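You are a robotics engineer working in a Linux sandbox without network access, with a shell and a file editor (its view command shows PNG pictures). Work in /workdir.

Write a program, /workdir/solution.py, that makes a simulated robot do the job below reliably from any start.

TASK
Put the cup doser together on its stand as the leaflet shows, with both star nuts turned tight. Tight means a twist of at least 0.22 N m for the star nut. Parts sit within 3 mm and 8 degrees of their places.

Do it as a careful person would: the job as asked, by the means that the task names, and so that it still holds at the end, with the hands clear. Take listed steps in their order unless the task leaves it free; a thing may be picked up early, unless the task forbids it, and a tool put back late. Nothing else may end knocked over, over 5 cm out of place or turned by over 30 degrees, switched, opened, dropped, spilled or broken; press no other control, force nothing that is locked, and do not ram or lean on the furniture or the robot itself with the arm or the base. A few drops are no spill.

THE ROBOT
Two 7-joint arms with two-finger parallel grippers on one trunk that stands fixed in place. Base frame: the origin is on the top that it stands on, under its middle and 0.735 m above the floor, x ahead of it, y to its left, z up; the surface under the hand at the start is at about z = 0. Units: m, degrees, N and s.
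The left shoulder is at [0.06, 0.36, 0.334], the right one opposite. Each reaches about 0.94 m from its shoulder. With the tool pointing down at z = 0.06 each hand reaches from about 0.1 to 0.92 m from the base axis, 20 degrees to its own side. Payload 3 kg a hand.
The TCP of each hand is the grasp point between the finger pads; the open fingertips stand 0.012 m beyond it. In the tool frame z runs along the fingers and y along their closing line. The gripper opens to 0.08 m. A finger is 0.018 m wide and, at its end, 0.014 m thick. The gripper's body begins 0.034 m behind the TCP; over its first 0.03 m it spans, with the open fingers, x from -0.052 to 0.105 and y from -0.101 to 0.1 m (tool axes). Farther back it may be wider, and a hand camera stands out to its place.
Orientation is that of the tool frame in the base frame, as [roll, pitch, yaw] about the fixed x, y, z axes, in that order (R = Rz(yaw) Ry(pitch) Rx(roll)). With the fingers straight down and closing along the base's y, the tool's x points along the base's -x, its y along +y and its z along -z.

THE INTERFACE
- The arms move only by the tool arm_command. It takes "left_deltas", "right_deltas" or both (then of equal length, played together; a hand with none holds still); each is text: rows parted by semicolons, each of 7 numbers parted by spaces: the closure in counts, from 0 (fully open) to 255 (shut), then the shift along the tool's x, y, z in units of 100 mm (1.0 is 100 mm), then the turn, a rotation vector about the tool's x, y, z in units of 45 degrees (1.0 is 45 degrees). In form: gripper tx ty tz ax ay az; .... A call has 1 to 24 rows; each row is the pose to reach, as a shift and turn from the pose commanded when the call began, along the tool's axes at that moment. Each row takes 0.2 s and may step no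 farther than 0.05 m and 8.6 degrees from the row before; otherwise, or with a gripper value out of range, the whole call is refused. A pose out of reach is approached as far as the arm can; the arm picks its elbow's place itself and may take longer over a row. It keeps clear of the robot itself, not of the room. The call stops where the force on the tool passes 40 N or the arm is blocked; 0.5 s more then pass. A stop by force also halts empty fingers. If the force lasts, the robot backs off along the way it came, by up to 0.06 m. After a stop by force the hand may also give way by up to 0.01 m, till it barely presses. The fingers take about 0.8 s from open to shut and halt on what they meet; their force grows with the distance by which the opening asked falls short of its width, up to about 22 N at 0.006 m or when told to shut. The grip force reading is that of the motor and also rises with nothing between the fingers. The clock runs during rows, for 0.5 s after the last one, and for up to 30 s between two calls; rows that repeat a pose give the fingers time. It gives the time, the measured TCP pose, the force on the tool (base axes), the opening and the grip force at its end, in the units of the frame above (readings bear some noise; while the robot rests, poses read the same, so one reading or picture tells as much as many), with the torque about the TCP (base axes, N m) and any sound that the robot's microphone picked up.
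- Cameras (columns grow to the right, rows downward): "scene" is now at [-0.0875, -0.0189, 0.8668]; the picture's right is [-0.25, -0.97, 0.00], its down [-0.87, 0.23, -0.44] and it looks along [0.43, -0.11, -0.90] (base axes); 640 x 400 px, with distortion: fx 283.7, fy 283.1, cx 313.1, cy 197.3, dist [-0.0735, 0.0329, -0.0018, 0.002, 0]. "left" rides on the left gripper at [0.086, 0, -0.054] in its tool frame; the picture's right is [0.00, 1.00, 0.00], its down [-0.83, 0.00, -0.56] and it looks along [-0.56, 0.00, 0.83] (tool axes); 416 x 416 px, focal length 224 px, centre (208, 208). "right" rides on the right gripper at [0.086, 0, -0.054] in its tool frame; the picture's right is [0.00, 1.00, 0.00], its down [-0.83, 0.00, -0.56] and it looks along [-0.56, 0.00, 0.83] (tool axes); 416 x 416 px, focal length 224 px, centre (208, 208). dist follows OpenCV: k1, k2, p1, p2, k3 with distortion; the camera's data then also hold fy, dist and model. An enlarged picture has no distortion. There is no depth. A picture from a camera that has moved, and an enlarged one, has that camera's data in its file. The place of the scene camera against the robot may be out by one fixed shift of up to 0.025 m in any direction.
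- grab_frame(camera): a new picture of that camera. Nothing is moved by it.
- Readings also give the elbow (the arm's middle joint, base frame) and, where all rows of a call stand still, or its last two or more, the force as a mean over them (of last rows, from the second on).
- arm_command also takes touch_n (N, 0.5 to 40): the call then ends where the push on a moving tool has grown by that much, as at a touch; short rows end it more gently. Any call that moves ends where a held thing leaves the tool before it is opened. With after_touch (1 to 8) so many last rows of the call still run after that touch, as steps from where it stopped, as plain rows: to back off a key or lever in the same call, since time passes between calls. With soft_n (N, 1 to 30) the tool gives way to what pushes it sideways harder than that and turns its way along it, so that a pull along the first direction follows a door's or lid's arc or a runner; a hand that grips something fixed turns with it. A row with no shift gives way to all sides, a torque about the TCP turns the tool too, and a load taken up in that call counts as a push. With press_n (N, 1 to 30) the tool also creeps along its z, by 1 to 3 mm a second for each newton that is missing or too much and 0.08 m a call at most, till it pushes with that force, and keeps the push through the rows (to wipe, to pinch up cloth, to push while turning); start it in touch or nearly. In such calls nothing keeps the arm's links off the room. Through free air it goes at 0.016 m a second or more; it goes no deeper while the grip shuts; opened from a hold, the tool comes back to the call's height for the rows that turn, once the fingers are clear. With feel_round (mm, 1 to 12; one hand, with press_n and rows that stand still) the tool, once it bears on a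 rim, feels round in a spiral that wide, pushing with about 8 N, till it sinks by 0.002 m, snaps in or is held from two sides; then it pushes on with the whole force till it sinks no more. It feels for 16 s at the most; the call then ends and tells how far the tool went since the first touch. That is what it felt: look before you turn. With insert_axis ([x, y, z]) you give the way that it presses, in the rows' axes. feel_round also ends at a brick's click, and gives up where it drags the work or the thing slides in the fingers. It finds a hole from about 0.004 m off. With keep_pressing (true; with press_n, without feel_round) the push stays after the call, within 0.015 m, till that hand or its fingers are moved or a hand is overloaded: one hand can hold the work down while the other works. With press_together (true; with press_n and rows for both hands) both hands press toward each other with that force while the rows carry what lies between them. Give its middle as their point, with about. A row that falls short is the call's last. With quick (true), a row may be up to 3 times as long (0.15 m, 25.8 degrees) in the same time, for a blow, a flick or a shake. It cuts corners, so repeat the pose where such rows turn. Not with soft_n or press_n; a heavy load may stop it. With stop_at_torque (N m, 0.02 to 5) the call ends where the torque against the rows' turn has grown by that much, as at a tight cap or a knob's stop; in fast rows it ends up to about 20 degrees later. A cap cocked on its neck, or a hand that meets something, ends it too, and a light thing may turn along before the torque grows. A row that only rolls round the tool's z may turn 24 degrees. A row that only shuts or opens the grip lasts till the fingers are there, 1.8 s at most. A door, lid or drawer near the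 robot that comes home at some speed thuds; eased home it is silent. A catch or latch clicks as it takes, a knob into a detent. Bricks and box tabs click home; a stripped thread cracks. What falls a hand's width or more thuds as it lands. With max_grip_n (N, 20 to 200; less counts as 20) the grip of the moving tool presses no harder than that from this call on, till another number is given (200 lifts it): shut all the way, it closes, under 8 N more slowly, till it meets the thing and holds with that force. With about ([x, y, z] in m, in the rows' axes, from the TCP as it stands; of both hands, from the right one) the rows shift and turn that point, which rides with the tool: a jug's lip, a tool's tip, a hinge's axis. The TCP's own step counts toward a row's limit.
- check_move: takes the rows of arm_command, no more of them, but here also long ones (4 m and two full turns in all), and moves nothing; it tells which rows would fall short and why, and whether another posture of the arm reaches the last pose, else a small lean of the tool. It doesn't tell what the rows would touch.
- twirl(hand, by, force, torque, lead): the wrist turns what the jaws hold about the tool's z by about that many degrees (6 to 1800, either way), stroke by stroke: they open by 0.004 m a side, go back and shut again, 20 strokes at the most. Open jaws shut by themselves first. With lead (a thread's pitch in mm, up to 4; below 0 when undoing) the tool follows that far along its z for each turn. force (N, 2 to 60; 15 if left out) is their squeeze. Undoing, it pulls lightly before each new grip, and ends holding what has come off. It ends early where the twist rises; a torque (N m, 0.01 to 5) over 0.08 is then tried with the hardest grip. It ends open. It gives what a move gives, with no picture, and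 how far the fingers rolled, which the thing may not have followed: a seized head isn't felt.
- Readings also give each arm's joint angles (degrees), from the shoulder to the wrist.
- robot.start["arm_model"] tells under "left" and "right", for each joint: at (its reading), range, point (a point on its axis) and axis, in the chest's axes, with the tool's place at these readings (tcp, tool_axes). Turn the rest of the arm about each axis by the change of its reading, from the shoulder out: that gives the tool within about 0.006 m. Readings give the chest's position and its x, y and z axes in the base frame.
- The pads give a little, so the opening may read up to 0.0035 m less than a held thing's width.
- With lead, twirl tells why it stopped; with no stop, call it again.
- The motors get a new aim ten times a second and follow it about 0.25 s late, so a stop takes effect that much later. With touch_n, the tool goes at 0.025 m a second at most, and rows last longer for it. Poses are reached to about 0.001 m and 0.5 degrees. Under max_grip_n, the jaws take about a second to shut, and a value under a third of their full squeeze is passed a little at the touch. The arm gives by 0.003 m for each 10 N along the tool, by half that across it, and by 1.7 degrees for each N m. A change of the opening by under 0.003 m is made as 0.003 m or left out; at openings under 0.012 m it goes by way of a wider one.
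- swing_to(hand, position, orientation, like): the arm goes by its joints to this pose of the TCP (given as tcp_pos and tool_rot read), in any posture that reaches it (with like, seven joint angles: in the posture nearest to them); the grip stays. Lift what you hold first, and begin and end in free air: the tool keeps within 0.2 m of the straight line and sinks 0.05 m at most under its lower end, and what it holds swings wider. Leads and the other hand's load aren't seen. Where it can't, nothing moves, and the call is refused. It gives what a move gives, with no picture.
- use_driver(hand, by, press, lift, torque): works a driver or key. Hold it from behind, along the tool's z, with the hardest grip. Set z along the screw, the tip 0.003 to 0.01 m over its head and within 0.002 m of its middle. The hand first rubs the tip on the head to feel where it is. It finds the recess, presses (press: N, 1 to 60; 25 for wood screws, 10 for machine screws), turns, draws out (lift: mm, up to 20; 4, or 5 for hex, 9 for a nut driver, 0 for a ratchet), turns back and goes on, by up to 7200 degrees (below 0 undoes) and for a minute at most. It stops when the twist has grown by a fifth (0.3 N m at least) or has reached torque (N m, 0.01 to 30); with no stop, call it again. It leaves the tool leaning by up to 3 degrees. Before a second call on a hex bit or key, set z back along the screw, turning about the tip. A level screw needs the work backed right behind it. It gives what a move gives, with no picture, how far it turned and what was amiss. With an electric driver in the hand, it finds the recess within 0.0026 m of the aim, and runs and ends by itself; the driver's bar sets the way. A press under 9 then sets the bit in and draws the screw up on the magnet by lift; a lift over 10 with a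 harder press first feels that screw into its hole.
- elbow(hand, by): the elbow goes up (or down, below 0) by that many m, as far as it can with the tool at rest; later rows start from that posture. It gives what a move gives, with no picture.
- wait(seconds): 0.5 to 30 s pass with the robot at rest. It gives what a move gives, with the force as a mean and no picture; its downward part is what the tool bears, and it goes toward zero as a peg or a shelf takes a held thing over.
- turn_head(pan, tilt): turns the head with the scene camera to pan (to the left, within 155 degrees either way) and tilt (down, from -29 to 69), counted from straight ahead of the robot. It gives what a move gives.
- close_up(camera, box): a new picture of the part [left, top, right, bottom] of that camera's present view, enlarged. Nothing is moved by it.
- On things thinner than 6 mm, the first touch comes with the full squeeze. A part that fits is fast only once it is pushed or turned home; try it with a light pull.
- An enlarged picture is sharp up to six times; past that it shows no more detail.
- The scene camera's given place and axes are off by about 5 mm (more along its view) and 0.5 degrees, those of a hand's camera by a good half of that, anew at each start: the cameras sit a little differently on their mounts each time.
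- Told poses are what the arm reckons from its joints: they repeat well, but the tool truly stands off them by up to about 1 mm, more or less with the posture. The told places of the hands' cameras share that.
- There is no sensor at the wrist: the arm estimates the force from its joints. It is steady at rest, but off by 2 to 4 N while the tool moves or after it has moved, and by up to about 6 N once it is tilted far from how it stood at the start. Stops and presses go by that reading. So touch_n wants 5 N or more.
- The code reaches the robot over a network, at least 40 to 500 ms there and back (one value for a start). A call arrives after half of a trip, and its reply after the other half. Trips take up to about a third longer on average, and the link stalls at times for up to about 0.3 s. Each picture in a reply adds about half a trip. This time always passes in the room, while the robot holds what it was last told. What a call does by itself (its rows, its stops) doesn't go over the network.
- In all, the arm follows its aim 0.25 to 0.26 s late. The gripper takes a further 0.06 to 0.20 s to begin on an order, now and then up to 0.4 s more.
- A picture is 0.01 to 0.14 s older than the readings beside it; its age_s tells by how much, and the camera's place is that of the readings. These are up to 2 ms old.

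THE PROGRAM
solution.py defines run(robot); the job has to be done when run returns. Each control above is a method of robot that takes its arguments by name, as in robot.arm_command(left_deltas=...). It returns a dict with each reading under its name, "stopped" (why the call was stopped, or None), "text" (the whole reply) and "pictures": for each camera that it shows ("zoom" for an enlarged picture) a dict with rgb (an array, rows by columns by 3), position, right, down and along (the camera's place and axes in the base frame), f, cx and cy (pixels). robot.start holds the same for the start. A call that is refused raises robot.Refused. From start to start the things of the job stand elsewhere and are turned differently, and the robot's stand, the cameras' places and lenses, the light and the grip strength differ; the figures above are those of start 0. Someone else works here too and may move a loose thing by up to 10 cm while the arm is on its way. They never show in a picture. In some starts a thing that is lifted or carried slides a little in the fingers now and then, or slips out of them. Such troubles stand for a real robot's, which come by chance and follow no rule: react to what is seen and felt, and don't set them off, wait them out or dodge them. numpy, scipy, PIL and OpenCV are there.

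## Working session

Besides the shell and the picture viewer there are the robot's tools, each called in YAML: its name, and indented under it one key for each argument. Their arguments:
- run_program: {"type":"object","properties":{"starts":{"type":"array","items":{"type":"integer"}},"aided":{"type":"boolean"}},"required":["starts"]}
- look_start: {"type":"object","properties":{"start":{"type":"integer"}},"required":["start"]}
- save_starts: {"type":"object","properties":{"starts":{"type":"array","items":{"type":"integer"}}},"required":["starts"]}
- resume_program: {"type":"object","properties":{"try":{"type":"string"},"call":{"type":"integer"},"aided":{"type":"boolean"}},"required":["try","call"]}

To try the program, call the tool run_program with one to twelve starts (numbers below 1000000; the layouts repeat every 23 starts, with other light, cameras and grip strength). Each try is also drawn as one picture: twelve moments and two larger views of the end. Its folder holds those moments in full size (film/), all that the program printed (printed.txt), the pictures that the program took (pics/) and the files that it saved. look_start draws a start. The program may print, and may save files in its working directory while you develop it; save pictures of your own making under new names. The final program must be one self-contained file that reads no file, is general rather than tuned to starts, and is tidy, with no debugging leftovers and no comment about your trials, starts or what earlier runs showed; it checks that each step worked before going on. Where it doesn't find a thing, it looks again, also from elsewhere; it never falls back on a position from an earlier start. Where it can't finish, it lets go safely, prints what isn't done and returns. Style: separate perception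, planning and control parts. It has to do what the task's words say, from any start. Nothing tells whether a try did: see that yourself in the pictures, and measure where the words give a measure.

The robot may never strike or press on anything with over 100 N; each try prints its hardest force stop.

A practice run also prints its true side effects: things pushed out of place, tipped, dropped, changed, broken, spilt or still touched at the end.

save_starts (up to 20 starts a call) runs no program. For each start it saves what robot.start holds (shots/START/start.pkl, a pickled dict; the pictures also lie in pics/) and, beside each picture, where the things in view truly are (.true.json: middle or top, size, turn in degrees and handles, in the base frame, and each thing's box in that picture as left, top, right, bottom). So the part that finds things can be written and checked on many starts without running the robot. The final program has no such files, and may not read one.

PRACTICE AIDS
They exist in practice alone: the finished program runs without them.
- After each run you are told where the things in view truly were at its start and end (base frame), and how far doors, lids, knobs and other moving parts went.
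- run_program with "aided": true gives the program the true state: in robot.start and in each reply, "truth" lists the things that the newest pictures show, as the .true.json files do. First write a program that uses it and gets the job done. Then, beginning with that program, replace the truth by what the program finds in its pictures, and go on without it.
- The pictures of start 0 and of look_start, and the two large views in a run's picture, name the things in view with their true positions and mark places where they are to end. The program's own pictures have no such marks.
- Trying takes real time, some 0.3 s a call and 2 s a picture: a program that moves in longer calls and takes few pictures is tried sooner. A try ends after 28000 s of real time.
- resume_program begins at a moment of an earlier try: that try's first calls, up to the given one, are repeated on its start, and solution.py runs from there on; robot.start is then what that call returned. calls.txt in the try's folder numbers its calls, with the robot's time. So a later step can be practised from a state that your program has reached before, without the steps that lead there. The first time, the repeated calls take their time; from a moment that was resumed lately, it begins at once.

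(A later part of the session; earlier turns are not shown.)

```bash
cd /workdir; sed -n 330,600p src/p5_task.py; cat src/dev_tail.py
```

```text
        picture = arm.look(np.vstack([arm.carried.surface, mouth]) if seat.on else None)
        if not self.measure_load(arm, picture):
            return None
        place = self.sight_seat(arm, picture, seat, play)
        twist = heading(inverse(place) @ arm.carried.pose)
        if seat.kind.symmetry and seat.kind is not NUT:
            twist = np.round(twist * seat.kind.symmetry / 360) * 360 / seat.kind.symmetry
        return place @ turn(z=twist) @ inverse(arm.load.pose)

    def line_up(self, arm, seat, nudge):
        """Brings the load just over its seat."""
        for _ in range(3):
            held = arm.load.pose
            way = held_squarely(arm.load) and self.planner.fitting(arm, seat, held, self.workplace.space())
            if not way:
                break
            place = self.workplace.place(seat)[2, 3]
            short = (way.poses[2] @ held)[2, 3] - place
            placing = self.placing = Placing(arm, seat, way.poses[0], way.poses[2][2, 3] - short, short)
            self.travel(arm, way)
            seated = self.aim(arm, seat, 1.5 * MM)
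            if seated is None:
                break
            if close(held, arm.load.pose, 2.5 * MM, 2.5):
                placing.above = at_level(seated, arm.height)
                arm.go(placing.above, shift(z=seat.depth + 3 * MM) @ seated, touch_n=10)
                seated = self.aim(arm, seat, 0.6 * MM)
                if seated is not None and close(held, arm.load.pose, 3.5 * MM, 3.5):
                    arm.settle(shift(z=seat.depth + 2 * MM) @ seated @ shift(nudge))
                    placing.seated = seated[2, 3]
                    return placing
                arm.go(placing.above)
        name, self.placing = arm.load.kind.name, None
        self.put_down(arm, seat)
        raise Setback(f'the {name} has to be gripped anew')

    def enter(self, placing, feel):
        """Lowers the load into the mouth of its seat; with `feel`, it feels for the way. Tells whether it went in."""
        arm, seat = placing.arm, placing.seat
        mouth = placing.seated + seat.depth
        entered = mouth - (3.5 if seat.on else 5.5) * MM
        arm.push_down(mouth - 8 * MM, 1 * MM, 6)
        if feel and arm.height > entered:
            arm.feel_way_in()
        return arm.height < entered

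    def slide_home(self, placing):
        """Pushes the load down its shaft or hole. Tells whether it went far enough to be let go."""
        arm, seat = placing.arm, placing.seat
        lowest = placing.seated + placing.short
        if seat.on:
            self.centre_disc(arm, seat)
        goal, step, force = (lowest - self.SPRING, 2 * MM, 22) if seat.kind.push_fit else (lowest, 3 * MM, 14)
        arm.push_down(goal, step, force)
        if seat.kind is CUP:
            return arm.height < lowest + 3 * MM
        if arm.height > lowest + 5 * MM:
            axis = self.workplace.base(seat).pose if seat.on else self.workplace.place(seat)
            arm.push_down(max(goal, arm.height - 0.02), 1 * MM, force + 6, sway_about=axis)
            arm.push_down(goal, step, force + 6)
        placing.firm = arm.height < placing.seated + 1 * MM
        return arm.height < (placing.seated + seat.depth - 8 * MM if seat.kind.push_fit else lowest + 8 * MM)

    def centre_disc(self, arm, seat):
        """Turns a disc, by the part in its hole, to the middle of its play on the shaft."""
        stand = self.workplace.stand.pose
        x, y, _ = apply(inverse(stand), arm.carried.pose[:3, 3])
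        error = (np.degrees(np.arctan2(y, x)) + 30) % 60 - 30
        if abs(error) > 0.7:
            arm.move(stand @ turn(z=-error) @ inverse(stand) @ arm.commanded, step=0.001, touch_n=6)

    def press_home(self, placing, height):
        """Presses a part that stands up to `height` too high down by its rim, with the fingertips."""
        arm, seat = placing.arm, placing.seat
        place = self.workplace.place(seat)
        on_rim = place[2, 3] + seat.kind.shape.height + FINGERTIP
        arm.go(at_level(arm.commanded, on_rim + height + 6 * MM))
        arm.go(shift(*place[:2, 3] - arm.commanded[:2, 3]) @ arm.commanded)
        arm.open(seat.kind.width - (16 if seat.on else 9) * MM)
        goal = placing.seated + placing.short if placing.short > 1 * MM else on_rim - self.SPRING
        arm.push_down(goal, 2 * MM, 28 if seat.kind.push_fit else 18)
        placing.firm = arm.height < on_rim + 2 * MM
        arm.rise_to(on_rim + height + 6 * MM)
        arm.open(seat.kind.width + 2 * RELEASE)

    def screw_on(self, placing):
        """Sets a nut on its stud and starts it on the thread. Tells whether it has caught."""
        arm = placing.arm
        arm.push_down(placing.seated + placing.seat.depth - 8 * MM, 1 * MM, 6)
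        return arm.start_thread(FIRST_TURN)

    def tighten(self, placing):
        """Runs the nut between the fingers down its stud, until the twist reaches the torque."""
        arm = placing.arm
        stops = (arm.twirl(900, self.THREAD_PITCH, self.TORQUE) for _ in range(4))
        placing.firm = 'rose to the torque' in next(filter(None, stops), '')
        arm.open(NUT.width + 0.014)

    def retighten(self, placing, height):
        """Goes down on a nut that is already on its stud, and tightens it."""
        arm, place = placing.arm, self.workplace.place(placing.seat)
        arm.open(NUT.width + 0.014)
        arm.go(shift(*place[:2, 3] - arm.commanded[:2, 3]) @ arm.commanded)
        arm.go(at_level(arm.commanded, placing.seated + max(height, 0)), step=0.005, touch_n=10)
        self.tighten(placing)

    def height_over_seat(self, arm, seat, plainly=False):
        """Looks how far above its place a part stands; None if it is not to be seen there, or not `plainly`."""
        workplace, picture = self.workplace, arm.look()
        place = self.sight_seat(arm, picture, seat, 1 * MM)
        expected = part_at(seat.kind, place)
        others = workplace.bodies(expected) + [arm.fingers]
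        starts = [shift(z=z) @ place @ turn(z=twist) for z in np.arange(0, seat.depth + 0.004, 0.004)
                  for twist in (range(0, 60, 15) if seat.kind is NUT else [0])]
        play = Play((0.4 * MM, 0.4 * MM, 0.01), (0.5, 0.5, 10))
        matches = [match for match in (fit(picture, expected.moved(start), play, others) for start in starts)
                   if match.support > 0.3 and match.body.pose[2, 3] > place[2, 3] - 6 * MM
                   and (not plainly or match.support > 0.42 and match.colour > 0.5 * seat.kind.share)]
        if not matches:
            return None
        match = max(matches, key=lambda match: match.support)
        twist = heading(inverse(place) @ match.body.pose) if seat.kind.symmetry else 0
        workplace.fill(seat, twist)
        return match.body.pose[2, 3] - place[2, 3]

    def hover(self, placing):
        """Brings the hand that placed a part back above it."""
        arm = placing.arm
        if np.hypot(*(arm.pose - placing.above)[:2, 3]) < 0.03:
            return arm.rise_to(placing.above[2, 3])
        way = approach(arm.side, self.workplace.space(), [placing.above])
        if way is None:
            raise Setback(f'the {arm.side} hand cannot get back to the {placing.seat.kind.name}')
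        return self.travel(arm, way)

    def inspect(self, placing):
        """How far above its place a placed part stands. One that is not seen there is looked for on the table."""
        seat, workplace = placing.seat, self.workplace
        workplace.questioned = None
        self.hover(placing)
        height = self.height_over_seat(placing.arm, seat, plainly=placing.slipped)
        if height is None:
            workplace.questioned, workplace.upset = seat, True
            self.take_stock()
            found = seat.kind not in workplace.missing()
            workplace.questioned, placing.slipped = None, False
            if found:
                del workplace.fitted[seat]
                raise Setback(f'the {seat.kind.name} lies beside its seat')
            self.hover(placing)
            height = self.height_over_seat(placing.arm, seat)
        return height

    def confirm(self, placing):
        """Looks whether a part has gone all the way down, and presses or screws it home if it has not."""
        kind = placing.seat.kind
        for repairs in range(4):
            height, fast = self.inspect(placing), placing.firm or kind is not NUT
            if height is None and fast:
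                self.doubts.append(f'the {kind.name} was not seen in its place')
                return
            height = height or 0
            trusted = placing.firm and (repairs or not (kind.push_fit or kind is NUT))
            allowed = max(self.TOLERANCE * (2 if trusted else 1), placing.short - kind.overlap)
            if fast and height < allowed:
                return
            if repairs < 3:
                (self.retighten if kind is NUT else self.press_home)(placing, height)
        raise Failure(f'the {kind.name} does not go home')

    def insert(self, arm, seat):
        """Sets the load in its seat, aiming anew each time that it catches."""
        for tries, nudge in enumerate(self.NUDGES, 1):
            placing = self.line_up(arm, seat, nudge)
            if seat.kind is NUT:
                if self.screw_on(placing):
                    return placing
            elif self.enter(placing, feel=tries == len(self.NUDGES)) and self.slide_home(placing):
                return placing
            arm.rise_to(placing.above[2, 3])
        raise Setback(f'the {seat.kind.name} did not go in')

    def place_part(self, seat):
        """Fetches a part, sets it in its seat and lets go of it."""
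        self.placing = None
        arm = next((arm for arm in self.arms.values() if arm.load), None)
        if arm and arm.load.kind is not seat.kind:
            self.put_down(arm, last_seat(arm.load.kind))
        if not (arm and arm.load):
            arm = self.fetch(seat)
        placing = self.insert(arm, seat)
        self.workplace.fill(seat)
        if seat.kind is NUT:
            self.tighten(placing)
        else:
            height = arm.height - placing.seated
            arm.open(seat.kind.width + 2 * RELEASE)
            if seat.kind.push_fit:
                self.press_home(placing, height + 6 * MM)

    def fit_part(self, seat):
        """Puts a part in its seat and checks it. One that slips out right over its seat may have dropped into it."""
        if seat not in self.workplace.fitted:
            try:
                self.place_part(seat)
            except Slip as slip:
                if self.placing is None or np.hypot(*slip.place - self.placing.above[:2, 3]) > 0.015:
                    raise
                self.placing.slipped = True
                self.drops.append(slip.place)
                self.workplace.fill(seat)
                self.placing.arm.open(seat.kind.width + 2 * RELEASE)
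        self.confirm(self.placing)
        self.planner.dead_ends.clear()

    # The whole

    def persist(self, step, *arguments):
        """Runs a step, and again after a setback, until it works or the attempts are used up."""
        spent, last = 0, None
        while True:
            try:
                if spent:
                    self.withdraw()
                return step(*arguments)
            except Setback as setback:
                if isinstance(setback, Slip):
                    self.workplace.stale = self.workplace.upset = True
                    self.drops.append(setback.place)
                if str(setback) == last and not isinstance(setback, OutOfReach):
                    self.planner.dead_ends.clear()
                spent, last = spent + setback.weight, str(setback)
                if spent >= self.ATTEMPTS:
                    raise
                print(f'Trying again: {setback}.')

    def leave(self):
        for arm in self.arms.values():
            if arm.load:
                self.put_down(arm, last_seat(arm.load.kind))
        self.park(*self.arms.values())

    def run(self):
        try:
            self.persist(self.survey)
            self.persist(self.clear_ahead)
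            for seat in SEATS:
                self.persist(self.fit_part, seat)
            print(f'All is fitted, but {" and ".join(self.doubts)}.' if self.doubts else 'The cup doser is assembled.')
        except Setback as setback:
            left = ', '.join(seat.kind.name for seat in SEATS if seat not in self.workplace.fitted)
            print(f'Not finished: {setback}. Still to be fitted: {left}.')
        try:
            self.withdraw()
            self.persist(self.leave)
        except Setback as setback:
            print(f'The arms could not be parked: {setback}.')


def run(robot):
    Job(robot).run()


# ---- development only ----
import pickle, time, traceback, sys, builtins
np.set_printoptions(precision=4, suppress=True, linewidth=200)
LOG = dict(pics=[], fits=[], calls=[], stocks=[])
T0 = time.time(); LIMIT = 5000; _OUT = []; _NOTES = []
def _p(*a): _OUT.append(' '.join(map(str, (f'[{len(LOG["calls"])}]', *a))))
def print(*a, **k):
    _p('>>', *a)
    if not str(a[0]).startswith('CONFIRM'): _NOTES.append(_OUT[-1])
class TimeUp(Exception): pass
_call = Link.call
def call(self, control, **a):
    if self.readings['t'] > LIMIT + self.robot.start.get('t', 0): raise TimeUp()
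    try: r = _call(self, control, **a)
    except Setback as e: _p('REFUSED', e, {k: np.round(v, 3) if isinstance(v, list) else v for k, v in a.items() if 'deltas' not in k}); raise
    keep = {k: v for k, v in r.items() if k != 'pictures'}
    LOG['calls'].append((control, a, keep))
    opts = {k: v for k, v in a.items() if not k.endswith('deltas')}
    extra = {k: v for k, v in keep.items() if not k.startswith(('left_', 'right_', 'chest', 'head', 'text', 'stopped', 'left joints', 'right joints', 'truth', 'stops so far'))}
    extra.pop('stops so far', None)
    if control == 'twirl' or 'press_n' in a or (r.get('stopped') and not ('touch_n' in a and 'as much as was asked' in r['stopped'] and sys._getframe(2).f_code.co_name == 'push_down')) or 'stop_at_torque' in a:
        side = a.get('hand') or ('left' if 'left_deltas' in a else 'right')
        _p('  call', control, side, {k: v for k, v in opts.items() if k not in ('position', 'orientation', 'like', 'insert_axis', 'hand')}, 'stopped:', str(r.get('stopped')).split('; the commanded')[0], r.get(side + '_tcp_pos'), 'F', r.get(side + '_ft_force'), 'T', r.get(side + '_wrist_torque'), 'w', r.get(side + '_width'), extra)
    elif set(extra) - {'t', 'every row is in reach'} and control != 'close_up': _p('  extra', extra)
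    return r
Link.call = call
def _keep(self, cam, p):
    p.index = len(LOG['pics'])
    LOG['pics'].append(dict(cam=cam, call=len(LOG['calls']), jpg=cv2.imencode('.png', p.rgb)[1], pose=p.pose, focal=p.focal, centre=p.centre))
    return p
_look, _tiles, _ov = Arm.look, Head.tiles, Head.overview
Arm.look = lambda self, *a: _keep(self, self.side, _look(self, *a))
Head.tiles = lambda self: [_keep(self, 'scene', p) for p in _tiles(self)]
Head.overview = lambda self: _keep(self, 'scene', _ov(self))
def _name(b):
    return b.kind.name if b.kind else 'stand' if b.shape is STAND else 'leaflet' if b.shape is LEAFLET else 'trunk' if b.shape is TRUNK else ('fingers', 2 * (b.shape.blocks[0].outline.centre[1] - b.shape.blocks[0].outline.halves[1]))
def _wrap(name):
    f = globals()[name]
    def g(picture, body, play, others=(), *a, **k):
        m = f(picture, body, play, others, *a, **k)
        caller = sys._getframe(1).f_code.co_name
        if caller not in ('search', 'find_askew', 'find_stand', '<genexpr>', '<listcomp>') and hasattr(picture, 'index'):
            d = (m.body.pose[:3, 3] - body.pose[:3, 3]) * 1000; rv = rotation_vector(m.body.pose @ inverse(body.pose))
            LOG['fits'].append(dict(pic=picture.index, caller=caller, how=name, name=_name(body), start=body.pose.copy(), pose=m.body.pose.copy(), support=m.support, play=vars(play), others=[(_name(o), o.pose.copy()) for o in others]))
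            _p(f'  {name} p{picture.index} {caller} {_name(body)} sup {m.support:.2f} shown {m.shown:.2f}' + (f' col {m.colour:.2f}' if body.kind else ''), 'd', d.round(2), 'r', rv.round(2))
        return m
    globals()[name] = g
_wrap('fit'); _wrap('locate')
def _trace(cls, name, show):
    f = getattr(cls, name)
    def g(self, *a, **k):
        _p(name, show(self, *a), f't={self.link.readings["t"]} real={time.time() - T0:.0f} cpu={time.process_time():.0f}')
        return f(self, *a, **k)
    setattr(cls, name, g)
def _desc(b): return f'{b.kind.name} {b.middle[:2].round(3).tolist()}' + (f' lean {lean(b.pose):.0f}' if lean(b.pose) > 1 else '')
_trace(Job, 'fit_part', lambda s, seat: f'==== {SEATS.index(seat)} {seat.kind.name}')
_trace(Job, 'grip', lambda s, arm, pick: f'{arm.side} {_desc(pick.part)} cost {pick.cost:.1f} tilt {180 - lean(pick.grip.poses[-1]):.0f} q {arm.joints}')
_trace(Job, 'relocate', lambda s, part, seat: _desc(part))
_trace(Job, 'put_down', lambda s, arm, seat: '')
_trace(Job, 'retighten', lambda s, p, h: h)
_trace(Job, 'press_home', lambda s, p, h: round(h * 1000, 1))
_trace(Job, 'take_stock', lambda s: '')
_trace(Arm, 'retreat', lambda s: 'RETREAT')
_trace(Job, 'line_up', lambda s, arm, seat, nudge: f'{arm.side} nudge {nudge * 1000:.1f} w {arm.width} held {arm.load.pose[:3, 3] * 1000}')
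_hos = Job.height_over_seat
def height_over_seat(self, arm, seat, plainly=False):
    h = _hos(self, arm, seat, plainly); _p('HEIGHT', seat.kind.name, h and round(h * 1000, 1), 'tcp', arm.height); return h
Job.height_over_seat = height_over_seat
_pd = Arm.push_down
def push_down(self, level, step, force, sway_about=None):
    _pd(self, level, step, force, sway_about); _p('  pushed', force, 'sway' if sway_about is not None else '', 'to', round(level * 1000, 1), 'at', round(self.height * 1000, 1), 'F', self.reading('ft_force'))
Arm.push_down = push_down
_st = Arm.start_thread
def start_thread(self, d):
    r = _st(self, d); _p('  caught', r, [(c[2][self.side + '_tcp_pos'][2], c[2][self.side + '_ft_force'][2]) for c in LOG['calls'][-4:]]); return r
Arm.start_thread = start_thread
_trace(Job, 'enter', lambda s, p: f'seated {p.seated * 1000:.1f} short {p.short * 1000:.1f}')
_trace(Job, 'screw_on', lambda s, p: f'seated {p.seated * 1000:.1f} q {p.arm.joints} held {p.arm.load.pose[:3, 3] * 1000}')
_cand = Workplace.candidates
def candidates(self, pictures, hiding, sought, supports):
    before = [(_name(b), b.pose.copy()) for b in self.bodies()]; missing = [k_.name for k_ in self.missing()]; found = []
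    LOG['stocks'].append(dict(pics=[p.index for p in pictures], before=before, missing=missing, found=found)); t = time.process_time()
    for b in _cand(self, pictures, hiding, sought, supports):
        found.append((b.kind.name, b.pose.copy())); yield b
    if sought: _p('  discover', [p.index for p in pictures], len(supports), [_desc(part_at(_KN[n], p)) for n, p in found], 'missing', [k.name for k in self.missing()], 'cpu', round(time.process_time() - t))
Workplace.candidates = candidates
_da = Workplace.discover_askew
def discover_askew(self, picture, hiding):
    t = time.process_time(); missing = [k.name for k in self.missing()]
    for b in _da(self, picture, hiding): _p('>> ASKEW', picture.index, _desc(b), 'z %.3f' % b.middle[2]); yield b
    if missing: _p('  askew search', picture.index, missing, 'cpu', round(time.process_time() - t))
Workplace.discover_askew = discover_askew
_trace(Job, 'examine', lambda s, part: _desc(part))
_trace(Job, 'make_room', lambda s, part: _desc(part))
_sw = Arm.swing
def swing(self, stops):
    r = None
    try: r = _sw(self, stops); return r
    finally: _p('  swung', r, self.side, len(stops), self.joints, 'dq', (self.joints - stops[-1]).round(), 'elbow off %.3f' % np.linalg.norm(self.chain.forward(self.joints)[1][0] - self.chain.forward(stops[-1])[1][0]), 'err %.4f %.2f' % apart(self.pose, self.chain.forward(stops[-1])[0]))
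Arm.swing = swing
_route = route
def route(chain, space, start, end, riders):
    t = time.process_time(); r = _route(chain, space, start, end, riders)
    if r is None: _p('  ROUTE exhausted', round(time.process_time() - t, 1), start.round(), end.round(), [round(float(clearance(chain, space, q, riders)), 4) for q in (start, end)])
    return r
_cal = calibrate
def calibrate(views, stand):
    m, s = _cal(views, stand); _p('calibrated', m[:3, 3] * 1000, rotation_vector(m), s.pose[:3, 3], heading(s.pose)); return m, s
_tg = Job.tighten
def tighten(self, placing):
    _tg(self, placing); arm = placing.arm
    if not (PROBE and placing.firm): return
    arm.closure = 255; arm.rows([arm.commanded]); start = arm.commanded; arm.rows([start] * 4); p0, T0 = arm.pose, arm.reading('wrist_torque')[2]
    state = lambda: (round(heading(inverse(p0) @ arm.pose), 2), round(arm.reading('wrist_torque')[2] - T0, 2))
    arm.rows([start @ turn(z=0.25 * k) for k in range(1, 24)], stop_at_torque=0.3); why = self.link.readings.get('stopped'); a = state()
    arm.rows([start] * 4); _p('>> PROBE', arm.side, 'w', arm.width, a, 'back', state(), str(why)[:70]); arm.open(NUT.width + 0.014)
Job.tighten = tighten; PROBE = False
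_KN = {k.name: k for k in KINDS}
STATES = {}
_fp = Job.fit_part
def fit_part(self, seat):
    w = self.workplace
    STATES[len(LOG['calls'])] = dict(t=self.link.readings['t'], seat=SEATS.index(seat), stand=w.stand.pose.copy(), leaflets=[l.pose.copy() for l in w.leaflets], loose=[(b.kind.name, b.pose.copy()) for b in w.loose],
        fitted={SEATS.index(s): p.copy() for s, p in w.fitted.items()}, sides=w.sides.copy(), drops=list(self.drops), far=w.far_edge, upset=w.upset, mounts={s: a.mount for s, a in self.arms.items()}, error=self.head.error, stale=w.stale,
        loads={s: (a.load.kind.name, a.load.pose.copy(), a.shut_width) for s, a in self.arms.items() if a.load}, joints={s: a.joints for s, a in self.arms.items()})
    if seat not in w.fitted or self.placing: _fp(self, seat)
Job.fit_part = fit_part
def _restore(self, S):
    w = self.workplace
    w.stand = Body(STAND, S['stand']); w.leaflets = [Body(LEAFLET, p) for p in S['leaflets']]; w.loose = [part_at(_KN[n], p) for n, p in S['loose']]
    w.fitted = {SEATS[i]: p for i, p in S['fitted'].items()}; w.sides = S['sides']; w.far_edge = S.get('far', S['stand'][0, 3] + 0.38); self.wary = True; w.upset = S['upset']; self.drops = S.get('drops', []); self.head.error = S['error']; w.stale = S['stale']
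    for s, a in self.arms.items(): a.mount = S['mounts'][s]
    for s, (n, p, width) in S['loads'].items(): a = self.arms[s]; a.load = part_at(_KN[n], p); a.shut_width = width; a.closure = 255
_run = run
def run(robot):
    if robot.start.get('t', 1) > 0:
        S = pickle.load(open('/workdir/resume.pkl', 'rb'))
        if 'left_tcp_pos' not in robot.start: robot.start = robot.wait(seconds=0.5)
        Job.survey = lambda self: _restore(self, S); Job.clear_ahead = lambda self: None
    try: _run(robot)
    except TimeUp: print('TIME UP')
    except Exception: print(traceback.format_exc()[-700:])
    finally:
        LOG['states'] = STATES
        pickle.dump(LOG, open('log.pkl', 'wb')); _p('END real', round(time.time() - T0), 'cpu', round(time.process_time()))
        open('dev.txt', 'w').write('\n'.join(_OUT) + '\n'); builtins.print('\n'.join(n[:700] for n in _NOTES[-4:]), len(_NOTES), _OUT[-1])
```

```bash
cd /workdir; cat fn.sh; ls; ls -d tries/030* 2>/dev/null || ls -d */030* | head -20
```

```text
f () 
{ 
    grep -E "discover|examine|>>|relocate|====|make_room|\] grip|put_down|limit|blocked" runs/$1/dev.txt | awk '/discover/ && /\[\] missing/ {n++; last=$0; next} {if(n){print "   ...",n,"empty, last:",substr(last,index(last,"missing")); n=0} print}' | sed 's/ real=.*//; s/ q \[.*//; s/discover \[\([0-9]*\)[^]]*\]/discover p\1/' | cut -c1-${3:-150}
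}
a.txt
b.txt
build.sh
chk.py
devlib.py
dump.py
e1.py
e2.py
e3.py
e4.py
e5.py
ed.py
exp1.py
exp2.py
exp3.py
exp4.py
exp5_tail.py
exp6_tail.py
fd2.py
fd3.py
fd4.py
fd5.py
fitdims.py
fn.sh
kin.py
meas.py
mont.py
par.pkl
pics
rep.py
resume.pkl
resume.py
runs
shots
solution.py
solution_025.py
src
src_021
src_022
src_023
src_024
src_025
src_027
src_030
start0
t1.py
t2.py
t3.py
t4.py
t5.py
t6.py
t7.py
t_all.py
t_body.py
t_body2.py
t_body3.py
t_body4.py
t_body5.py
t_cal.py
t_chk.py
t_cup.py
t_det.py
t_empty.py
t_feas.py
t_feas2.py
t_feas3.py
t_flip.py
t_front.py
t_h.py
t_hs.py
t_ins.py
t_ins2.py
t_lie.py
t_log.py
t_ly.py
t_map.py
t_nut.py
t_off.py
t_parts.py
t_plan.py
t_rel.py
t_sides.py
t_slips.py
t_stand.py
t_std.py
t_stud.py
t_top.py
t_track.py
t_track2.py
t_x.py
t_y.py
t_z.py
v
v.png
runs/030_start230
runs/030_start231
runs/030_start232
runs/030_start233
runs/030_start234
runs/030_start235
runs/030_start236
runs/030_start237
runs/030_start238
runs/030_start239
runs/030_start240
runs/030_start251
```

```bash
cd /workdir; . ./fn.sh; f 030_start236 | tail -40; grep -n "grip right\|grip left" runs/030_start236/dev.txt | tail -8 | head -2; tail -22 runs/030_start236/dev.txt | cut -c1-200
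```

```text
[1026] grip left star nut [0.091, 0.021] lean 180 cost 61.7 tilt 52
[1031] grip left star nut [0.091, 0.022] lean 180 cost 61.7 tilt 52
[1036] grip left star nut [0.092, 0.021] lean 180 cost 61.5 tilt 52
[1041] grip left star nut [0.091, 0.021] lean 180 cost 61.6 tilt 52
[1046] >> Trying again: the star nut could not be taken.
[1047] fit_part ==== 19 star nut t=1829.1
[1047] relocate star nut [0.091, 0.022] lean 180 t=1829.1
[1052] grip left star nut [0.091, 0.021] lean 180 cost 61.7 tilt 52
[1057] grip left star nut [0.092, 0.021] lean 180 cost 61.4 tilt 52
[1062] grip left star nut [0.091, 0.021] lean 180 cost 61.7 tilt 52
[1067] grip left star nut [0.092, 0.022] lean 180 cost 61.6 tilt 52
[1072] >> Trying again: the star nut could not be taken.
[1073] fit_part ==== 19 star nut t=1867.8
[1073] relocate star nut [0.092, 0.021] lean 180 t=1867.8
[1078] grip left star nut [0.092, 0.021] lean 180 cost 61.6 tilt 52
[1083] grip left star nut [0.092, 0.021] lean 180 cost 61.6 tilt 52
[1088] grip left star nut [0.091, 0.021] lean 180 cost 61.7 tilt 52
[1093] grip left star nut [0.092, 0.021] lean 180 cost 61.6 tilt 52
[1098] >> Trying again: the star nut could not be taken.
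[1099] fit_part ==== 19 star nut t=1906.6
[1099] relocate star nut [0.092, 0.022] lean 180 t=1906.6
[1104] grip left star nut [0.092, 0.021] lean 180 cost 61.6 tilt 52
[1109] grip left star nut [0.091, 0.021] lean 180 cost 61.6 tilt 52
[1114] grip left star nut [0.092, 0.022] lean 180 cost 61.6 tilt 52
[1119] grip left star nut [0.092, 0.022] lean 180 cost 61.4 tilt 52
[1124] >> Trying again: the star nut could not be taken.
[1125] fit_part ==== 19 star nut t=1945.1
[1125] relocate star nut [0.092, 0.022] lean 180 t=1945.1
[1130] grip left star nut [0.092, 0.021] lean 180 cost 61.5 tilt 52
[1135] grip left star nut [0.092, 0.022] lean 180 cost 61.6 tilt 52
[1140] grip left star nut [0.091, 0.022] lean 180 cost 61.6 tilt 52
[1145] grip left star nut [0.092, 0.022] lean 180 cost 61.6 tilt 52
[1150] >> Trying again: the star nut could not be taken.
[1151] fit_part ==== 19 star nut t=1983.2
[1151] relocate star nut [0.091, 0.021] lean 180 t=1983.2
[1156] grip left star nut [0.091, 0.021] lean 180 cost 61.8 tilt 52
[1161] grip left star nut [0.092, 0.021] lean 180 cost 61.6 tilt 52
[1166] grip left star nut [0.092, 0.021] lean 180 cost 61.6 tilt 52
[1171] grip left star nut [0.092, 0.021] lean 180 cost 61.5 tilt 52
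[1176] >> Not finished: the star nut could not be taken. Still to be fitted: star nut.
734:[1130] grip left star nut [0.092, 0.021] lean 180 cost 61.5 tilt 52 q [ 47.3  18.5   6.1 140.3  40.5  65.7  19.3] t=1948.8 real=3127 cpu=707
739:[1135] grip left star nut [0.092, 0.022] lean 180 cost 61.6 tilt 52 q [ 46.5  18.5   7.  140.2  40.1  65.6  19.6] t=1956.8 real=3135 cpu=710
[1158]   locate p276 sight star nut sup 0.73 shown 1.00 col 1.00 d [0.73 0.46 0.67] r [0.01 0.07 1.31]
[1158]   locate p276 sight star nut sup 0.74 shown 1.00 col 1.00 d [0.72 0.46 0.67] r [  -0.12    0.   -178.45]
[1161]   locate p278 sight star nut sup 0.72 shown 1.00 col 1.00 d [-0.44 -0.17  0.41] r [-0.03 -0.01 -1.37]
[1161]   locate p278 sight star nut sup 0.72 shown 1.00 col 1.00 d [-0.44 -0.17  0.41] r [-0.03 -0.01 -1.37]
[1161] grip left star nut [0.092, 0.021] lean 180 cost 61.6 tilt 52 q [ 46.6  18.6   6.9 140.1  40.2  65.6  19.7] t=1995.1 real=3174 cpu=721
[1163]   locate p279 sight star nut sup 0.75 shown 1.00 col 1.00 d [0.67 0.11 0.73] r [-0.    0.04  0.39]
[1163]   locate p279 sight star nut sup 0.75 shown 1.00 col 1.00 d [0.67 0.11 0.73] r [-0.    0.04  0.39]
[1166]   locate p281 sight star nut sup 0.72 shown 1.00 col 1.00 d [-0.64 -0.13  0.46] r [-0.   -0.   -0.27]
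[1166]   locate p281 sight star nut sup 0.73 shown 1.00 col 1.00 d [-0.65 -0.13  0.46] r [-0.   -0.01 59.7 ]
[1166] grip left star nut [0.092, 0.021] lean 180 cost 61.6 tilt 52 q [ 47.4  18.6   6.1 140.   40.   66.   19.4] t=2003.1 real=3182 cpu=723
[1168]   locate p282 sight star nut sup 0.73 shown 1.00 col 1.00 d [ 0.5  -0.    0.73] r [0.01 0.07 1.12]
[1168]   locate p282 sight star nut sup 0.74 shown 1.00 col 1.00 d [0.49 0.   0.72] r [  -0.11    0.01 -178.82]
[1171]   locate p284 sight star nut sup 0.71 shown 1.00 col 1.00 d [-0.3   0.03  0.45] r [-0.02 -0.   -1.33]
[1171]   locate p284 sight star nut sup 0.72 shown 1.00 col 1.00 d [-0.3   0.03  0.45] r [-0.01 -0.   -1.33]
[1171] grip left star nut [0.092, 0.021] lean 180 cost 61.5 tilt 52 q [ 46.5  18.5   6.9 140.2  40.2  65.6  19.7] t=2011.1 real=3189 cpu=726
[1173]   locate p285 sight star nut sup 0.73 shown 1.00 col 1.00 d [0.31 0.12 0.75] r [-0.01  0.03  0.52]
[1173]   locate p285 sight star nut sup 0.73 shown 1.00 col 1.00 d [0.31 0.12 0.75] r [-0.01  0.03  0.52]
[1176]   locate p287 sight star nut sup 0.73 shown 1.00 col 1.00 d [-0.74 -0.07  0.45] r [ 0.01 -0.01 -0.36]
[1176]   locate p287 sight star nut sup 0.74 shown 1.00 col 1.00 d [-0.74 -0.05  0.46] r [ 0.01 -0.02 59.49]
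[1176] >> Not finished: the star nut could not be taken. Still to be fitted: star nut.
[1182]   swung True left 2 [-59.    5.8 -33.2  95.3   3.6  79.8  -2.6] dq [ 31.   1. -33.   0.   4.  -0.  -3.] elbow off 0.013 err 0.0034 0.30
[1183] END real 3203 cpu 727
```

```bash
cd /workdir; cat t_off.py t_log.py t_slips.py resume.py; cat t7.py; cat ed.py
```

```text
"""offline harness: job_from(state) builds a Job with a fake robot"""
import sys,time,pickle,glob
src=''.join(open(f).read() for f in sorted(glob.glob('/workdir/src/p[1-9]_*.py'))); exec(src)
np.set_printoptions(precision=3,suppress=True,linewidth=190)
KN={k.name:k for k in KINDS}
def set_joints(job,side,q):
    p=Chain(side).forward(np.array(q,float))[0]; r=job.link.readings
    r[side+'_tcp_pos']=p[:3,3].tolist(); r[side+'_tool_rot']=Rotation.from_matrix(p[:3,:3]).as_euler('xyz',True).tolist(); r[side+'_joint angles']=list(q)
class Fake:
    start={f'{s}_{k}':v for s in('left','right') for k,v in dict(tcp_pos=[0,0,0],tool_rot=[0,0,0],width=0.08).items()}
def job_from(S):
    job=Job(Fake()); w=job.workplace
    for s in job.arms: set_joints(job,s,S.get('joints',{}).get(s,PARKED))
    w.stand=Body(STAND,S['stand']); w.leaflets=[Body(LEAFLET,p) for p in S['leaflets']]; w.loose=[part_at(KN[n],p) for n,p in S['loose']]
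    w.fitted={SEATS[i]:p for i,p in S['fitted'].items()}; w.sides=S.get('sides',S['stand'][1,3]+np.array([-0.65,0.61])); w.stale=False; w.far_edge=S['stand'][0,3]+0.38
    return job
def states(run): return pickle.load(open(f'/workdir/runs/{run}/log.pkl','rb'))['states']
"""usage: t_log.py RUN out.png pic... : draws logged fits on logged pictures"""
import sys,pickle
exec(open('t_det.py').read().split("if __name__")[0])
KN={k.name:k for k in KINDS}
def body_of(name,pose):
    if isinstance(name,tuple): return Body(Shape(*hand_shape(round(name[1],3)).blocks[:7]),pose)
    if name in KN: return part_at(KN[name],pose)
    return Body({'stand':STAND,'leaflet':LEAFLET,'trunk':TRUNK}[name],pose)
def load(run): return pickle.load(open(f'runs/{run}/log.pkl','rb'))
def pic_of(L,i):
    p=L['pics'][i]; return Picture(cv2.imdecode(p['jpg'],1),p['pose'],p['focal'],p['centre'])
if __name__=='__main__':
    L=load(sys.argv[1]); ims=[]
    for a in sys.argv[3:]:
        raw=a.endswith('r'); i=int(a.rstrip('r')); pic=pic_of(L,i); im=pic.rgb.copy()
        last={}
        for f in L['fits']:
            if f['pic']==i: last[(str(f['name']),tuple(f['start'][:3,3].round(2)))]=f
        if not raw:
          for f in last.values():
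            P,_,_=pic.edges(body_of(f['name'],f['pose']),[body_of(*o) for o in f['others']])
            for u in pic.project(P): cv2.circle(im,tuple((u*8).astype(int)),6,(255,0,255),-1,cv2.LINE_AA,3)
        cv2.putText(im,a,(5,20),0,0.7,(255,255,0),2)
        ims.append(im)
    cols=min(len(ims),2 if len(ims)<=4 else 3); w=max(i.shape[1] for i in ims)
    grid(sys.argv[2],ims,cols,min(1,1700/(cols*w)))
import glob,pickle,re,numpy as np,os
for d in sorted(glob.glob('runs/0[12]*_start*')):
    if not os.path.exists(d+'/log.pkl') or not os.path.exists(d+'/dev.txt'): continue
    txt=open(d+'/dev.txt').read()
    if 'slipped' not in txt and 'beside its seat' not in txt: continue
    L=pickle.load(open(d+'/log.pkl','rb')); calls=L['calls']
    lines=txt.split('\n')
    for k,l in enumerate(lines):
        if '>>' in l and 'slipped' in l:
            n=int(re.match(r'\[(\d+)\]',l).group(1))
            g=next(x for x in lines[:k][::-1] if '] grip ' in x); side=g.split()[2]
            mv=[c for c in calls[:n] if side+'_tcp_pos' in c[2] and c[0] not in('check_move','close_up')]
            w=[c[2][side+'_width'] for c in mv]
            j=len(mv)-1
            while j>0 and w[j-1]<0.02: j-=1
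            s=j-1
            while s>0 and abs(w[s-1]-w[j-1])<0.003: s-=1
            f=lambda c:np.round(c[2][side+'_tcp_pos'],2).tolist()
            nxt=next((x for x in lines[k:] if 'discover' in x and '[]' not in x.split('missing')[0]),'')
            print(d[5:],l.split('the ')[1].split(' slipped')[0],'| calls since grip',j-s,'t %.1f-%.1f'%(mv[j-1][2]['t']-mv[s][2]['t'],mv[j][2]['t']-mv[s][2]['t']),f(mv[j-1]),f(mv[j]),'|',re.sub(r'.*?\] \d ','',nxt.split('missing')[0].split('discover')[-1])[:90])
import sys,pickle
S=pickle.load(open(f'runs/{sys.argv[1]}/log.pkl','rb'))['states']
c=[call for call,s in S.items() if s['seat']==int(sys.argv[2])]
call=c[int(sys.argv[3]) if len(sys.argv)>3 else 0]
pickle.dump(S[call],open('resume.pkl','wb')); print('call',call,'t',S[call]['t'],'of',c)
"""true positives of the askew search: each visible loose part is forgotten and the camera is tipped about it"""
exec(open('t_off.py').read())
run=sys.argv[1]; L=pickle.load(open(f'runs/{run}/log.pkl','rb')); S=L['states']; job=job_from(S[int(sys.argv[2])]); w=job.workplace
def pic_of(i):
    p=L['pics'][i]; return Picture(cv2.imdecode(p['jpg'],1),p['pose'],p['focal'],p['centre'])
rng=np.random.default_rng(0); done=set()
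for i in map(int,sys.argv[3:]):
    pic=pic_of(i); rec=L['pics'][i]
    job.link.readings=next(c[2] for c in L['calls'][:rec['call']][::-1] if 'left_tcp_pos' in c[2]); f=job.arms[rec['cam']].fingers
    for part in w.loose:
        if (i,part.kind) in done or np.linalg.norm(part.middle-pic.eye)>0.4 or pic.edges(part,w.bodies(part)+[f])[2]<0.9: continue
        done.add((i,part.kind))
        T=shift(*part.middle)@tipping(rng.uniform(0,360),rng.uniform(8,25))@shift(*-part.middle); T=shift(z=-part.moved(T@part.pose).lowest)@T
        true=part.moved(T@part.pose); t=time.time()
        near=lambda place,slack: np.linalg.norm(place[:2]-true.middle[:2])<0.03+slack
        ms=find_askew(pic.seen_from(T@pic.pose),[b.moved(T@b.pose) for b in w.bodies(part)+[f]],part.kind,[(0,near)])
        print(i,part.kind.name,'lean %.0f'%lean(true.pose),[('err',((m.body.middle-true.middle)*1000).round(1).tolist(),round(np.degrees(np.arccos(m.body.pose[:3,2]@true.pose[:3,2]))),'sup %.2f'%m.support) for m in ms],round(time.time()-t),flush=True)
def sub(path,old,new,count=1):
    s=open(path).read(); assert s.count(old)>=1,(path,old[:70]); open(path,'w').write(s.replace(old,new) if count==0 else s.replace(old,new,count))
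def between(path,start,end,new):
    s=open(path).read(); a=s.index(start); b=s.index(end,a) if end else len(s); open(path,'w').write(s[:a]+new+s[b:])
p1,p2,p3,p4,p5=[f'/workdir/src/{n}.py' for n in ('p1_geometry','p2_perception','p3_planning','p4_control','p5_task')]
dev='/workdir/src/dev_tail.py'
```

```bash
cd /workdir; . ./fn.sh; f 030_start230 | head -90
```

```text
[42]   discover p4 1 ['thrust ring [0.231, 0.031]', 'cup disc [0.434, 0.092]', 'liner disc [0.417, -0.482]', 'cup liner [0.465, -0.699]', 'cup liner [
[59]   discover p15 1 ['dose spacer [0.275, -0.559]', 'cup liner [0.2, -0.528]'] missing [] cpu 0
[59] relocate star nut [0.189, -0.423] t=127.5
[73] grip right star nut [0.189, -0.423] cost 22.1 tilt 52
[79] put_down  t=163.7
[83] >> Trying again: the star nut slipped out of the fingers.
   ... 1 empty, last: missing ['star nut'] cpu 12
[96] examine star nut [0.393, -0.099] lean 90 t=181.2
[101] examine star nut [0.418, -0.32] lean 90 t=220.4
[105] examine star nut [0.393, -0.122] lean 90 t=224.3
[109] examine star nut [0.34, -0.1] lean 90 t=229.2
[113] examine star nut [0.303, -0.101] lean 90 t=232.3
[117]   discover p20 3 ['star nut [0.393, -0.099] lean 90', 'star nut [0.418, -0.32] lean 90', 'star nut [0.393, -0.122] lean 90', 'star nut [0.34, -0
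[117] relocate scraper [0.182, -0.12] t=235.1
[133] grip left scraper [0.182, -0.121] cost 5.4 tilt 0
[139] put_down  t=275.0
[146] relocate star nut [0.503, -0.285] t=286.8
[155] grip left star nut [0.502, -0.285] cost 19.7 tilt 24
[161] put_down  t=308.2
[170] relocate star nut [0.302, -0.116] lean 90 t=323.3
   ... 2 empty, last: missing ['star nut'] cpu 16
[180] >> Trying again: the star nut is no longer where it was.
   ... 1 empty, last: missing ['star nut'] cpu 12
[201] examine star nut [0.411, -0.313] lean 90 t=377.6
[206] examine star nut [0.401, -0.1] lean 90 t=415.2
[210] examine star nut [0.396, -0.122] lean 90 t=420.1
[214] examine star nut [0.337, -0.101] lean 90 t=422.8
[218] examine star nut [0.369, -0.098] lean 90 t=425.9
[222] examine star nut [0.388, -0.827] lean 90 t=428.6
[227] examine star nut [0.303, -0.101] lean 90 t=436.6
[232]   discover p41 3 ['star nut [0.411, -0.313] lean 90', 'star nut [0.401, -0.1] lean 90', 'star nut [0.396, -0.122] lean 90', 'star nut [0.337, -0
[232] relocate star nut [0.3, -0.116] lean 90 t=444.1
   ... 2 empty, last: missing ['star nut'] cpu 17
[253] >> Trying again: the star nut is no longer where it was.
   ... 1 empty, last: missing ['star nut'] cpu 13
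[275] examine star nut [0.424, -0.321] lean 90 t=523.9
[280] examine star nut [0.401, -0.1] lean 90 t=561.5
[284] examine star nut [0.342, -0.102] lean 90 t=566.5
[288] examine star nut [0.392, -0.122] lean 90 t=570.4
[292] examine star nut [0.303, -0.101] lean 90 t=574.5
[296]   discover p58 3 ['star nut [0.424, -0.321] lean 90', 'star nut [0.401, -0.1] lean 90', 'star nut [0.342, -0.102] lean 90', 'star nut [0.392, -0
[296] relocate star nut [0.3, -0.116] lean 90 t=577.9
   ... 2 empty, last: missing ['star nut'] cpu 14
[317] >> Trying again: the star nut is no longer where it was.
   ... 1 empty, last: missing ['star nut'] cpu 13
[339] examine star nut [0.411, -0.313] lean 90 t=651.4
[344] examine star nut [0.399, -0.1] lean 90 t=689.0
[348] examine star nut [0.395, -0.122] lean 90 t=693.1
[352] examine star nut [0.336, -0.101] lean 90 t=695.8
[356] examine star nut [-0.026, -0.604] lean 90 t=699.3
[361] examine star nut [0.386, -0.819] lean 90 t=707.4
[367] examine star nut [0.303, -0.1] lean 90 t=714.9
[372]   discover p73 3 ['star nut [0.411, -0.313] lean 90', 'star nut [0.399, -0.1] lean 90', 'star nut [0.395, -0.122] lean 90', 'star nut [0.336, -0
[372] relocate star nut [0.3, -0.117] lean 90 t=722.3
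   ... 2 empty, last: missing ['star nut'] cpu 18
[393] >> Trying again: the star nut is no longer where it was.
   ... 1 empty, last: missing ['star nut'] cpu 14
[414] examine star nut [0.417, -0.32] lean 90 t=800.3
[419] examine star nut [0.4, -0.1] lean 90 t=838.0
[423] examine star nut [0.394, -0.122] lean 90 t=842.0
[427] examine star nut [0.337, -0.101] lean 90 t=845.1
[431] examine star nut [-0.026, -0.601] lean 90 t=848.4
[437] examine star nut [0.304, -0.101] lean 90 t=856.9
[442]   discover p90 3 ['star nut [0.417, -0.32] lean 90', 'star nut [0.4, -0.1] lean 90', 'star nut [0.394, -0.122] lean 90', 'star nut [0.337, -0.10
[442] relocate star nut [0.3, -0.116] lean 90 t=864.8
   ... 2 empty, last: missing ['star nut'] cpu 17
[463] >> Trying again: the star nut is no longer where it was.
   ... 1 empty, last: missing ['star nut'] cpu 12
[485] examine star nut [0.402, -0.1] lean 90 t=943.4
[493] examine star nut [0.418, -0.32] lean 90 t=986.0
[499] examine star nut [0.393, -0.122] lean 90 t=992.8
[507] examine star nut [0.337, -0.101] lean 90 t=1001.1
[511] examine star nut [0.303, -0.101] lean 90 t=1003.7
[515] examine star nut [-0.025, -0.597] lean 90 t=1006.4
[529] examine star nut [0.388, -0.826] lean 90 t=1028.1
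[537]   discover p106 3 ['star nut [0.402, -0.1] lean 90', 'star nut [0.418, -0.32] lean 90', 'star nut [0.393, -0.122] lean 90', 'star nut [0.337, -0
   ... 9 empty, last: missing ['star nut'] cpu 1
[583] examine star nut [-0.025, 0.058] lean 90 t=1145.6
[587]   discover p125 3 ['star nut [-0.025, 0.058] lean 90'] missing ['star nut'] cpu 5
   ... 5 empty, last: missing ['star nut'] cpu 2
[621] examine star nut [-0.089, -0.246] lean 90 t=1220.1
[630] >> Trying again: there is no clear way for the right arm.
[638] fit_part ==== 0 post sleeve t=1245.0
[646] grip left post sleeve [0.525, -0.218] cost 25.5 tilt 0
[667] fit_part ==== 1 thrust ring t=1322.1
[672] grip left thrust ring [0.231, 0.03] cost 67.0 tilt 0
[677] >> Trying again: the thrust ring slipped out of the fingers.
[678] fit_part ==== 1 thrust ring t=1342.5
[712] examine thrust ring [0.23, 0.031] t=1372.1
[720]   discover p145 1 ['thrust ring [0.23, 0.031]'] missing [] cpu 1
```

```bash
cd /workdir; . ./fn.sh; f 030_start239 | grep -v "====\|grip " | head -60; f 030_start232 | grep -v "====" | sed -n '/slipped/,$p' | head -30
```

```text
[46]   discover p4 1 ['cup disc [0.433, 0.101]', 'thrust ring [0.234, -0.187]', 'dose spacer [0.224, -0.322]', 'scraper [0.592, 0.089]', 'liner disc [
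[63]   discover p15 1 ['cup liner [0.308, -0.649]'] missing ['dosing cup', 'cup liner'] cpu 2
   ... 12 empty, last: missing ['dosing cup', 'cup liner'] cpu 3
[211]   discover p35 1 ['dosing cup [0.156, -0.061]'] missing ['cup liner', 'star nut'] cpu 1
   ... 1 empty, last: missing ['cup liner', 'star nut'] cpu 19
[423] relocate dose spacer [0.224, -0.322] t=720.0
[447] put_down  t=764.6
   ... 1 empty, last: missing ['cup liner', 'star nut'] cpu 3
[708] examine star nut [0.393, -0.1] lean 90 t=1130.8
[713] examine star nut [0.363, -0.116] lean 90 t=1170.3
[717] examine star nut [0.415, -0.286] lean 90 t=1173.3
[721] examine star nut [0.424, -0.107] lean 90 t=1176.8
[726] examine star nut [0.314, -0.216] lean 90 t=1184.2
[733] examine star nut [0.342, -0.238] lean 90 t=1194.6
[737]   discover p116 3 ['star nut [0.393, -0.1] lean 90', 'star nut [0.363, -0.116] lean 90', 'star nut [0.415, -0.286] lean 90', 'star nut [0.424, -
[741] examine cup liner [0.187, -0.633] t=1202.5
[745]   discover p130 1 ['cup liner [0.187, -0.633]'] missing [] cpu 1
[753]   call arm_command right {'touch_n': 10} stopped: stopped in row 4 (right hand): the arm was blocked (arm near the robot's body) [0.1858, -0.634
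[762]   call arm_command right {'touch_n': 10} stopped: stopped in row 4 (right hand): the arm was blocked (arm near the robot's body) [0.1856, -0.632
[763] >> Trying again: the right hand was stopped on its way.
[770] >> Trying again: the right hand cannot go in that way.
[870]   call twirl right {'by': 900, 'lead': 1.25, 'torque': 0.4} stopped: the force on the tool passed its limit at 47 N (the readings are from after
[879] relocate star nut [0.352, -0.252] lean 90 t=1555.2
   ... 1 empty, last: missing ['star nut'] cpu 1
[890]   discover p156 3 ['star nut [0.303, -0.192] lean 90'] missing [] cpu 28
[890] >> Trying again: the star nut is no longer where it was.
[890] relocate star nut [0.303, -0.192] lean 90 t=1570.1
   ... 1 empty, last: missing ['star nut'] cpu 1
[908]   discover p158 3 ['star nut [0.412, -0.283] lean 90'] missing [] cpu 12
[908] >> Trying again: the star nut is no longer where it was.
[908] make_room star nut [0.412, -0.283] lean 90 t=1628.0
[908] examine star nut [0.412, -0.283] lean 90 t=1628.0
[914] >> Trying again: the star nut cannot be gripped where it lies.
   ... 1 empty, last: missing ['star nut'] cpu 3
[930] examine star nut [0.393, -0.1] lean 90 t=1668.7
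[935] examine star nut [0.362, -0.116] lean 90 t=1708.2
[939] examine star nut [0.358, -0.102] lean 90 t=1711.0
[943] examine star nut [0.311, -0.1] lean 90 t=1714.4
[947]   discover p161 3 ['star nut [0.393, -0.1] lean 90', 'star nut [0.362, -0.116] lean 90', 'star nut [0.358, -0.102] lean 90', 'star nut [0.311, -
   ... 4 empty, last: missing ['star nut'] cpu 3
[963] examine star nut [0.132, 0.011] t=1744.4
[967]   discover p175 1 ['star nut [0.132, 0.011]'] missing [] cpu 1
[999] >> The cup doser is assembled.
[239] >> Trying again: the dosing cup slipped out of the fingers.
[255] examine dosing cup [0.178, 0.123] t=480.2
[263]   discover p49 1 ['dosing cup [0.178, 0.123]'] missing ['cup liner'] cpu 11
   ... 3 empty, last: missing ['cup liner'] cpu 1
[274] examine cup liner [0.244, -0.551] t=543.0
[279]   discover p59 1 ['cup liner [0.244, -0.551]'] missing [] cpu 1
[292] grip right dosing cup [0.178, 0.123] cost 4.9 tilt 0
[315] grip right dosing cup [0.215, 0.222] cost 6.2 tilt 0
[320] >> Trying again: the dosing cup slipped out of the fingers.
   ... 1 empty, last: missing ['dosing cup', 'cup liner'] cpu 11
[341] examine dosing cup [0.151, 0.212] lean 99 t=653.4
[354]   discover p69 3 ['dosing cup [0.151, 0.212] lean 99'] missing ['cup liner'] cpu 148
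   ... 2 empty, last: missing ['cup liner'] cpu 0
[365] examine cup liner [0.245, -0.551] t=727.2
[370]   discover p79 1 ['cup liner [0.245, -0.551]'] missing [] cpu 1
[377] grip right dosing cup [0.385, 0.33] cost 6.2 tilt 0
[382]   discover p83 1 ['dosing cup [0.452, 0.389]'] missing [] cpu 1
[382] >> Trying again: the dosing cup is no longer where it was.
[411] grip left dosing cup [0.452, 0.386] cost 5.7 tilt 0
[432] relocate dosing cup [0.274, 0.311] t=857.4
[453] grip right dosing cup [0.275, 0.31] cost 2.3 tilt 10
[459] put_down  t=913.0
[475] grip right dosing cup [0.359, 0.084] cost 5.1 tilt 0
[495] relocate dosing cup [0.163, 0.209] lean 99 t=975.6
[501] grip right dosing cup [0.162, 0.21] lean 99 cost 54.2 tilt 0
[505]   call arm_command right {} stopped: stopped in row 1 (right hand): the force on the tool passed its limit at 40 N (the readings are from after 
   ... 2 empty, last: missing ['dosing cup'] cpu 8
[509] >> Trying again: the dosing cup is no longer where it was.
   ... 1 empty, last: missing ['dosing cup', 'cup liner'] cpu 10
[525] examine dosing cup [0.44, -0.991] lean 99 t=1028.7
```

```bash
cd /workdir; sed -n '/^\[86[0-9]\]/,/^\[879\]/p' runs/030_start239/dev.txt | cut -c1-260 | head -40; python3 t_log.py 030_start230 v.png 28 29 30 31 32 22r; cat runs/030_start239/printed.txt | tail -3 | cut -c1-300
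```

```text
[860]   fit p150 measure_load star nut sup 0.58 shown 0.83 col 1.00 d [ 0.1  -0.21  0.16] r [0.01 0.01 0.07]
[860]   locate p150 measure_load star nut sup 0.58 shown 0.83 col 1.00 d [ 0.58 -0.65  0.65] r [ 0.07 -0.11 -0.07]
[860]   fit p150 sight_seat stand sup 0.59 shown 0.14 d [ 0.09  0.18 -0.04] r [ 0.   -0.01 -0.04]
[863] screw_on seated 116.6 q [  11.7   -6.    16.5  161.5    4.1   24.1 -110.6] held [ 0.0591  0.1335 24.6368] t=1373.5 real=1951 cpu=238
[864]   pushed 6  to 123.6 at 124.2 F [2.1, -0.9, 1.3]
[865]   call arm_command right {'press_n': 5} stopped: None [0.3899, -0.1908, 0.1235] F [-2.9, -7.5, 13.3] T [0.35, 0.54, -0.04] w 0.0334 {'t': 1380.4}
[867]   caught True [(0.1242, 1.3), (0.1235, 13.3), (0.1238, -21.4), (0.1238, 5.8)]
[868]   call twirl right {'by': 900, 'lead': 1.25, 'torque': 0.4} stopped: None [0.3899, -0.1902, 0.1193] F [2.7, 0.1, 0.6] T [0.1, 0.29, 0.02] w 0.0507 {'t': 1447.5, 'fingers rolled': 900.0, 'strokes': 6}
[869]   call twirl right {'by': 900, 'lead': 1.25, 'torque': 0.4} stopped: None [0.391, -0.19, 0.1141] F [2.0, -0.5, 2.0] T [0.03, 0.3, 0.02] w 0.0517 {'t': 1513.4, 'fingers rolled': 900.0, 'strokes': 6}
[870]   call twirl right {'by': 900, 'lead': 1.25, 'torque': 0.4} stopped: the force on the tool passed its limit at 47 N (the readings are from after the stop) [0.387, -0.1893, 0.114] F [2.3, -0.5, -0.6] T [0.14, 0.27, 0.11] w 0.0517 {'t': 1520.2, 'fingers ro
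[873]   fit p151 sight_seat stand sup 0.78 shown 0.25 d [-0.24  0.05 -0.07] r [-0.   -0.01  0.04]
[873] HEIGHT star nut 0.3 tcp 0.1701
[873] retighten 0.00034839805246460187 t=1522.8 real=2050 cpu=239
[876]   call twirl right {'by': 900, 'lead': 1.25, 'torque': 0.4} stopped: the twist at the wrist rose to the torque asked for [0.3904, -0.1904, 0.1156] F [1.7, -0.2, -0.5] T [0.01, 0.18, 0.02] w 0.0595 {'t': 1552.8, 'fingers rolled': 114.0, 'strokes': 4}
[879]   fit p152 sight_seat stand sup 0.79 shown 0.22 d [-0.13 -0.15 -0.04] r [ 0.02 -0.02  0.01]
[908] >> Trying again: the star nut is no longer where it was.
[914] >> Trying again: the star nut cannot be gripped where it lies.
[999] >> The cup doser is assembled. 6 [1003] END real 2515 cpu 369
```

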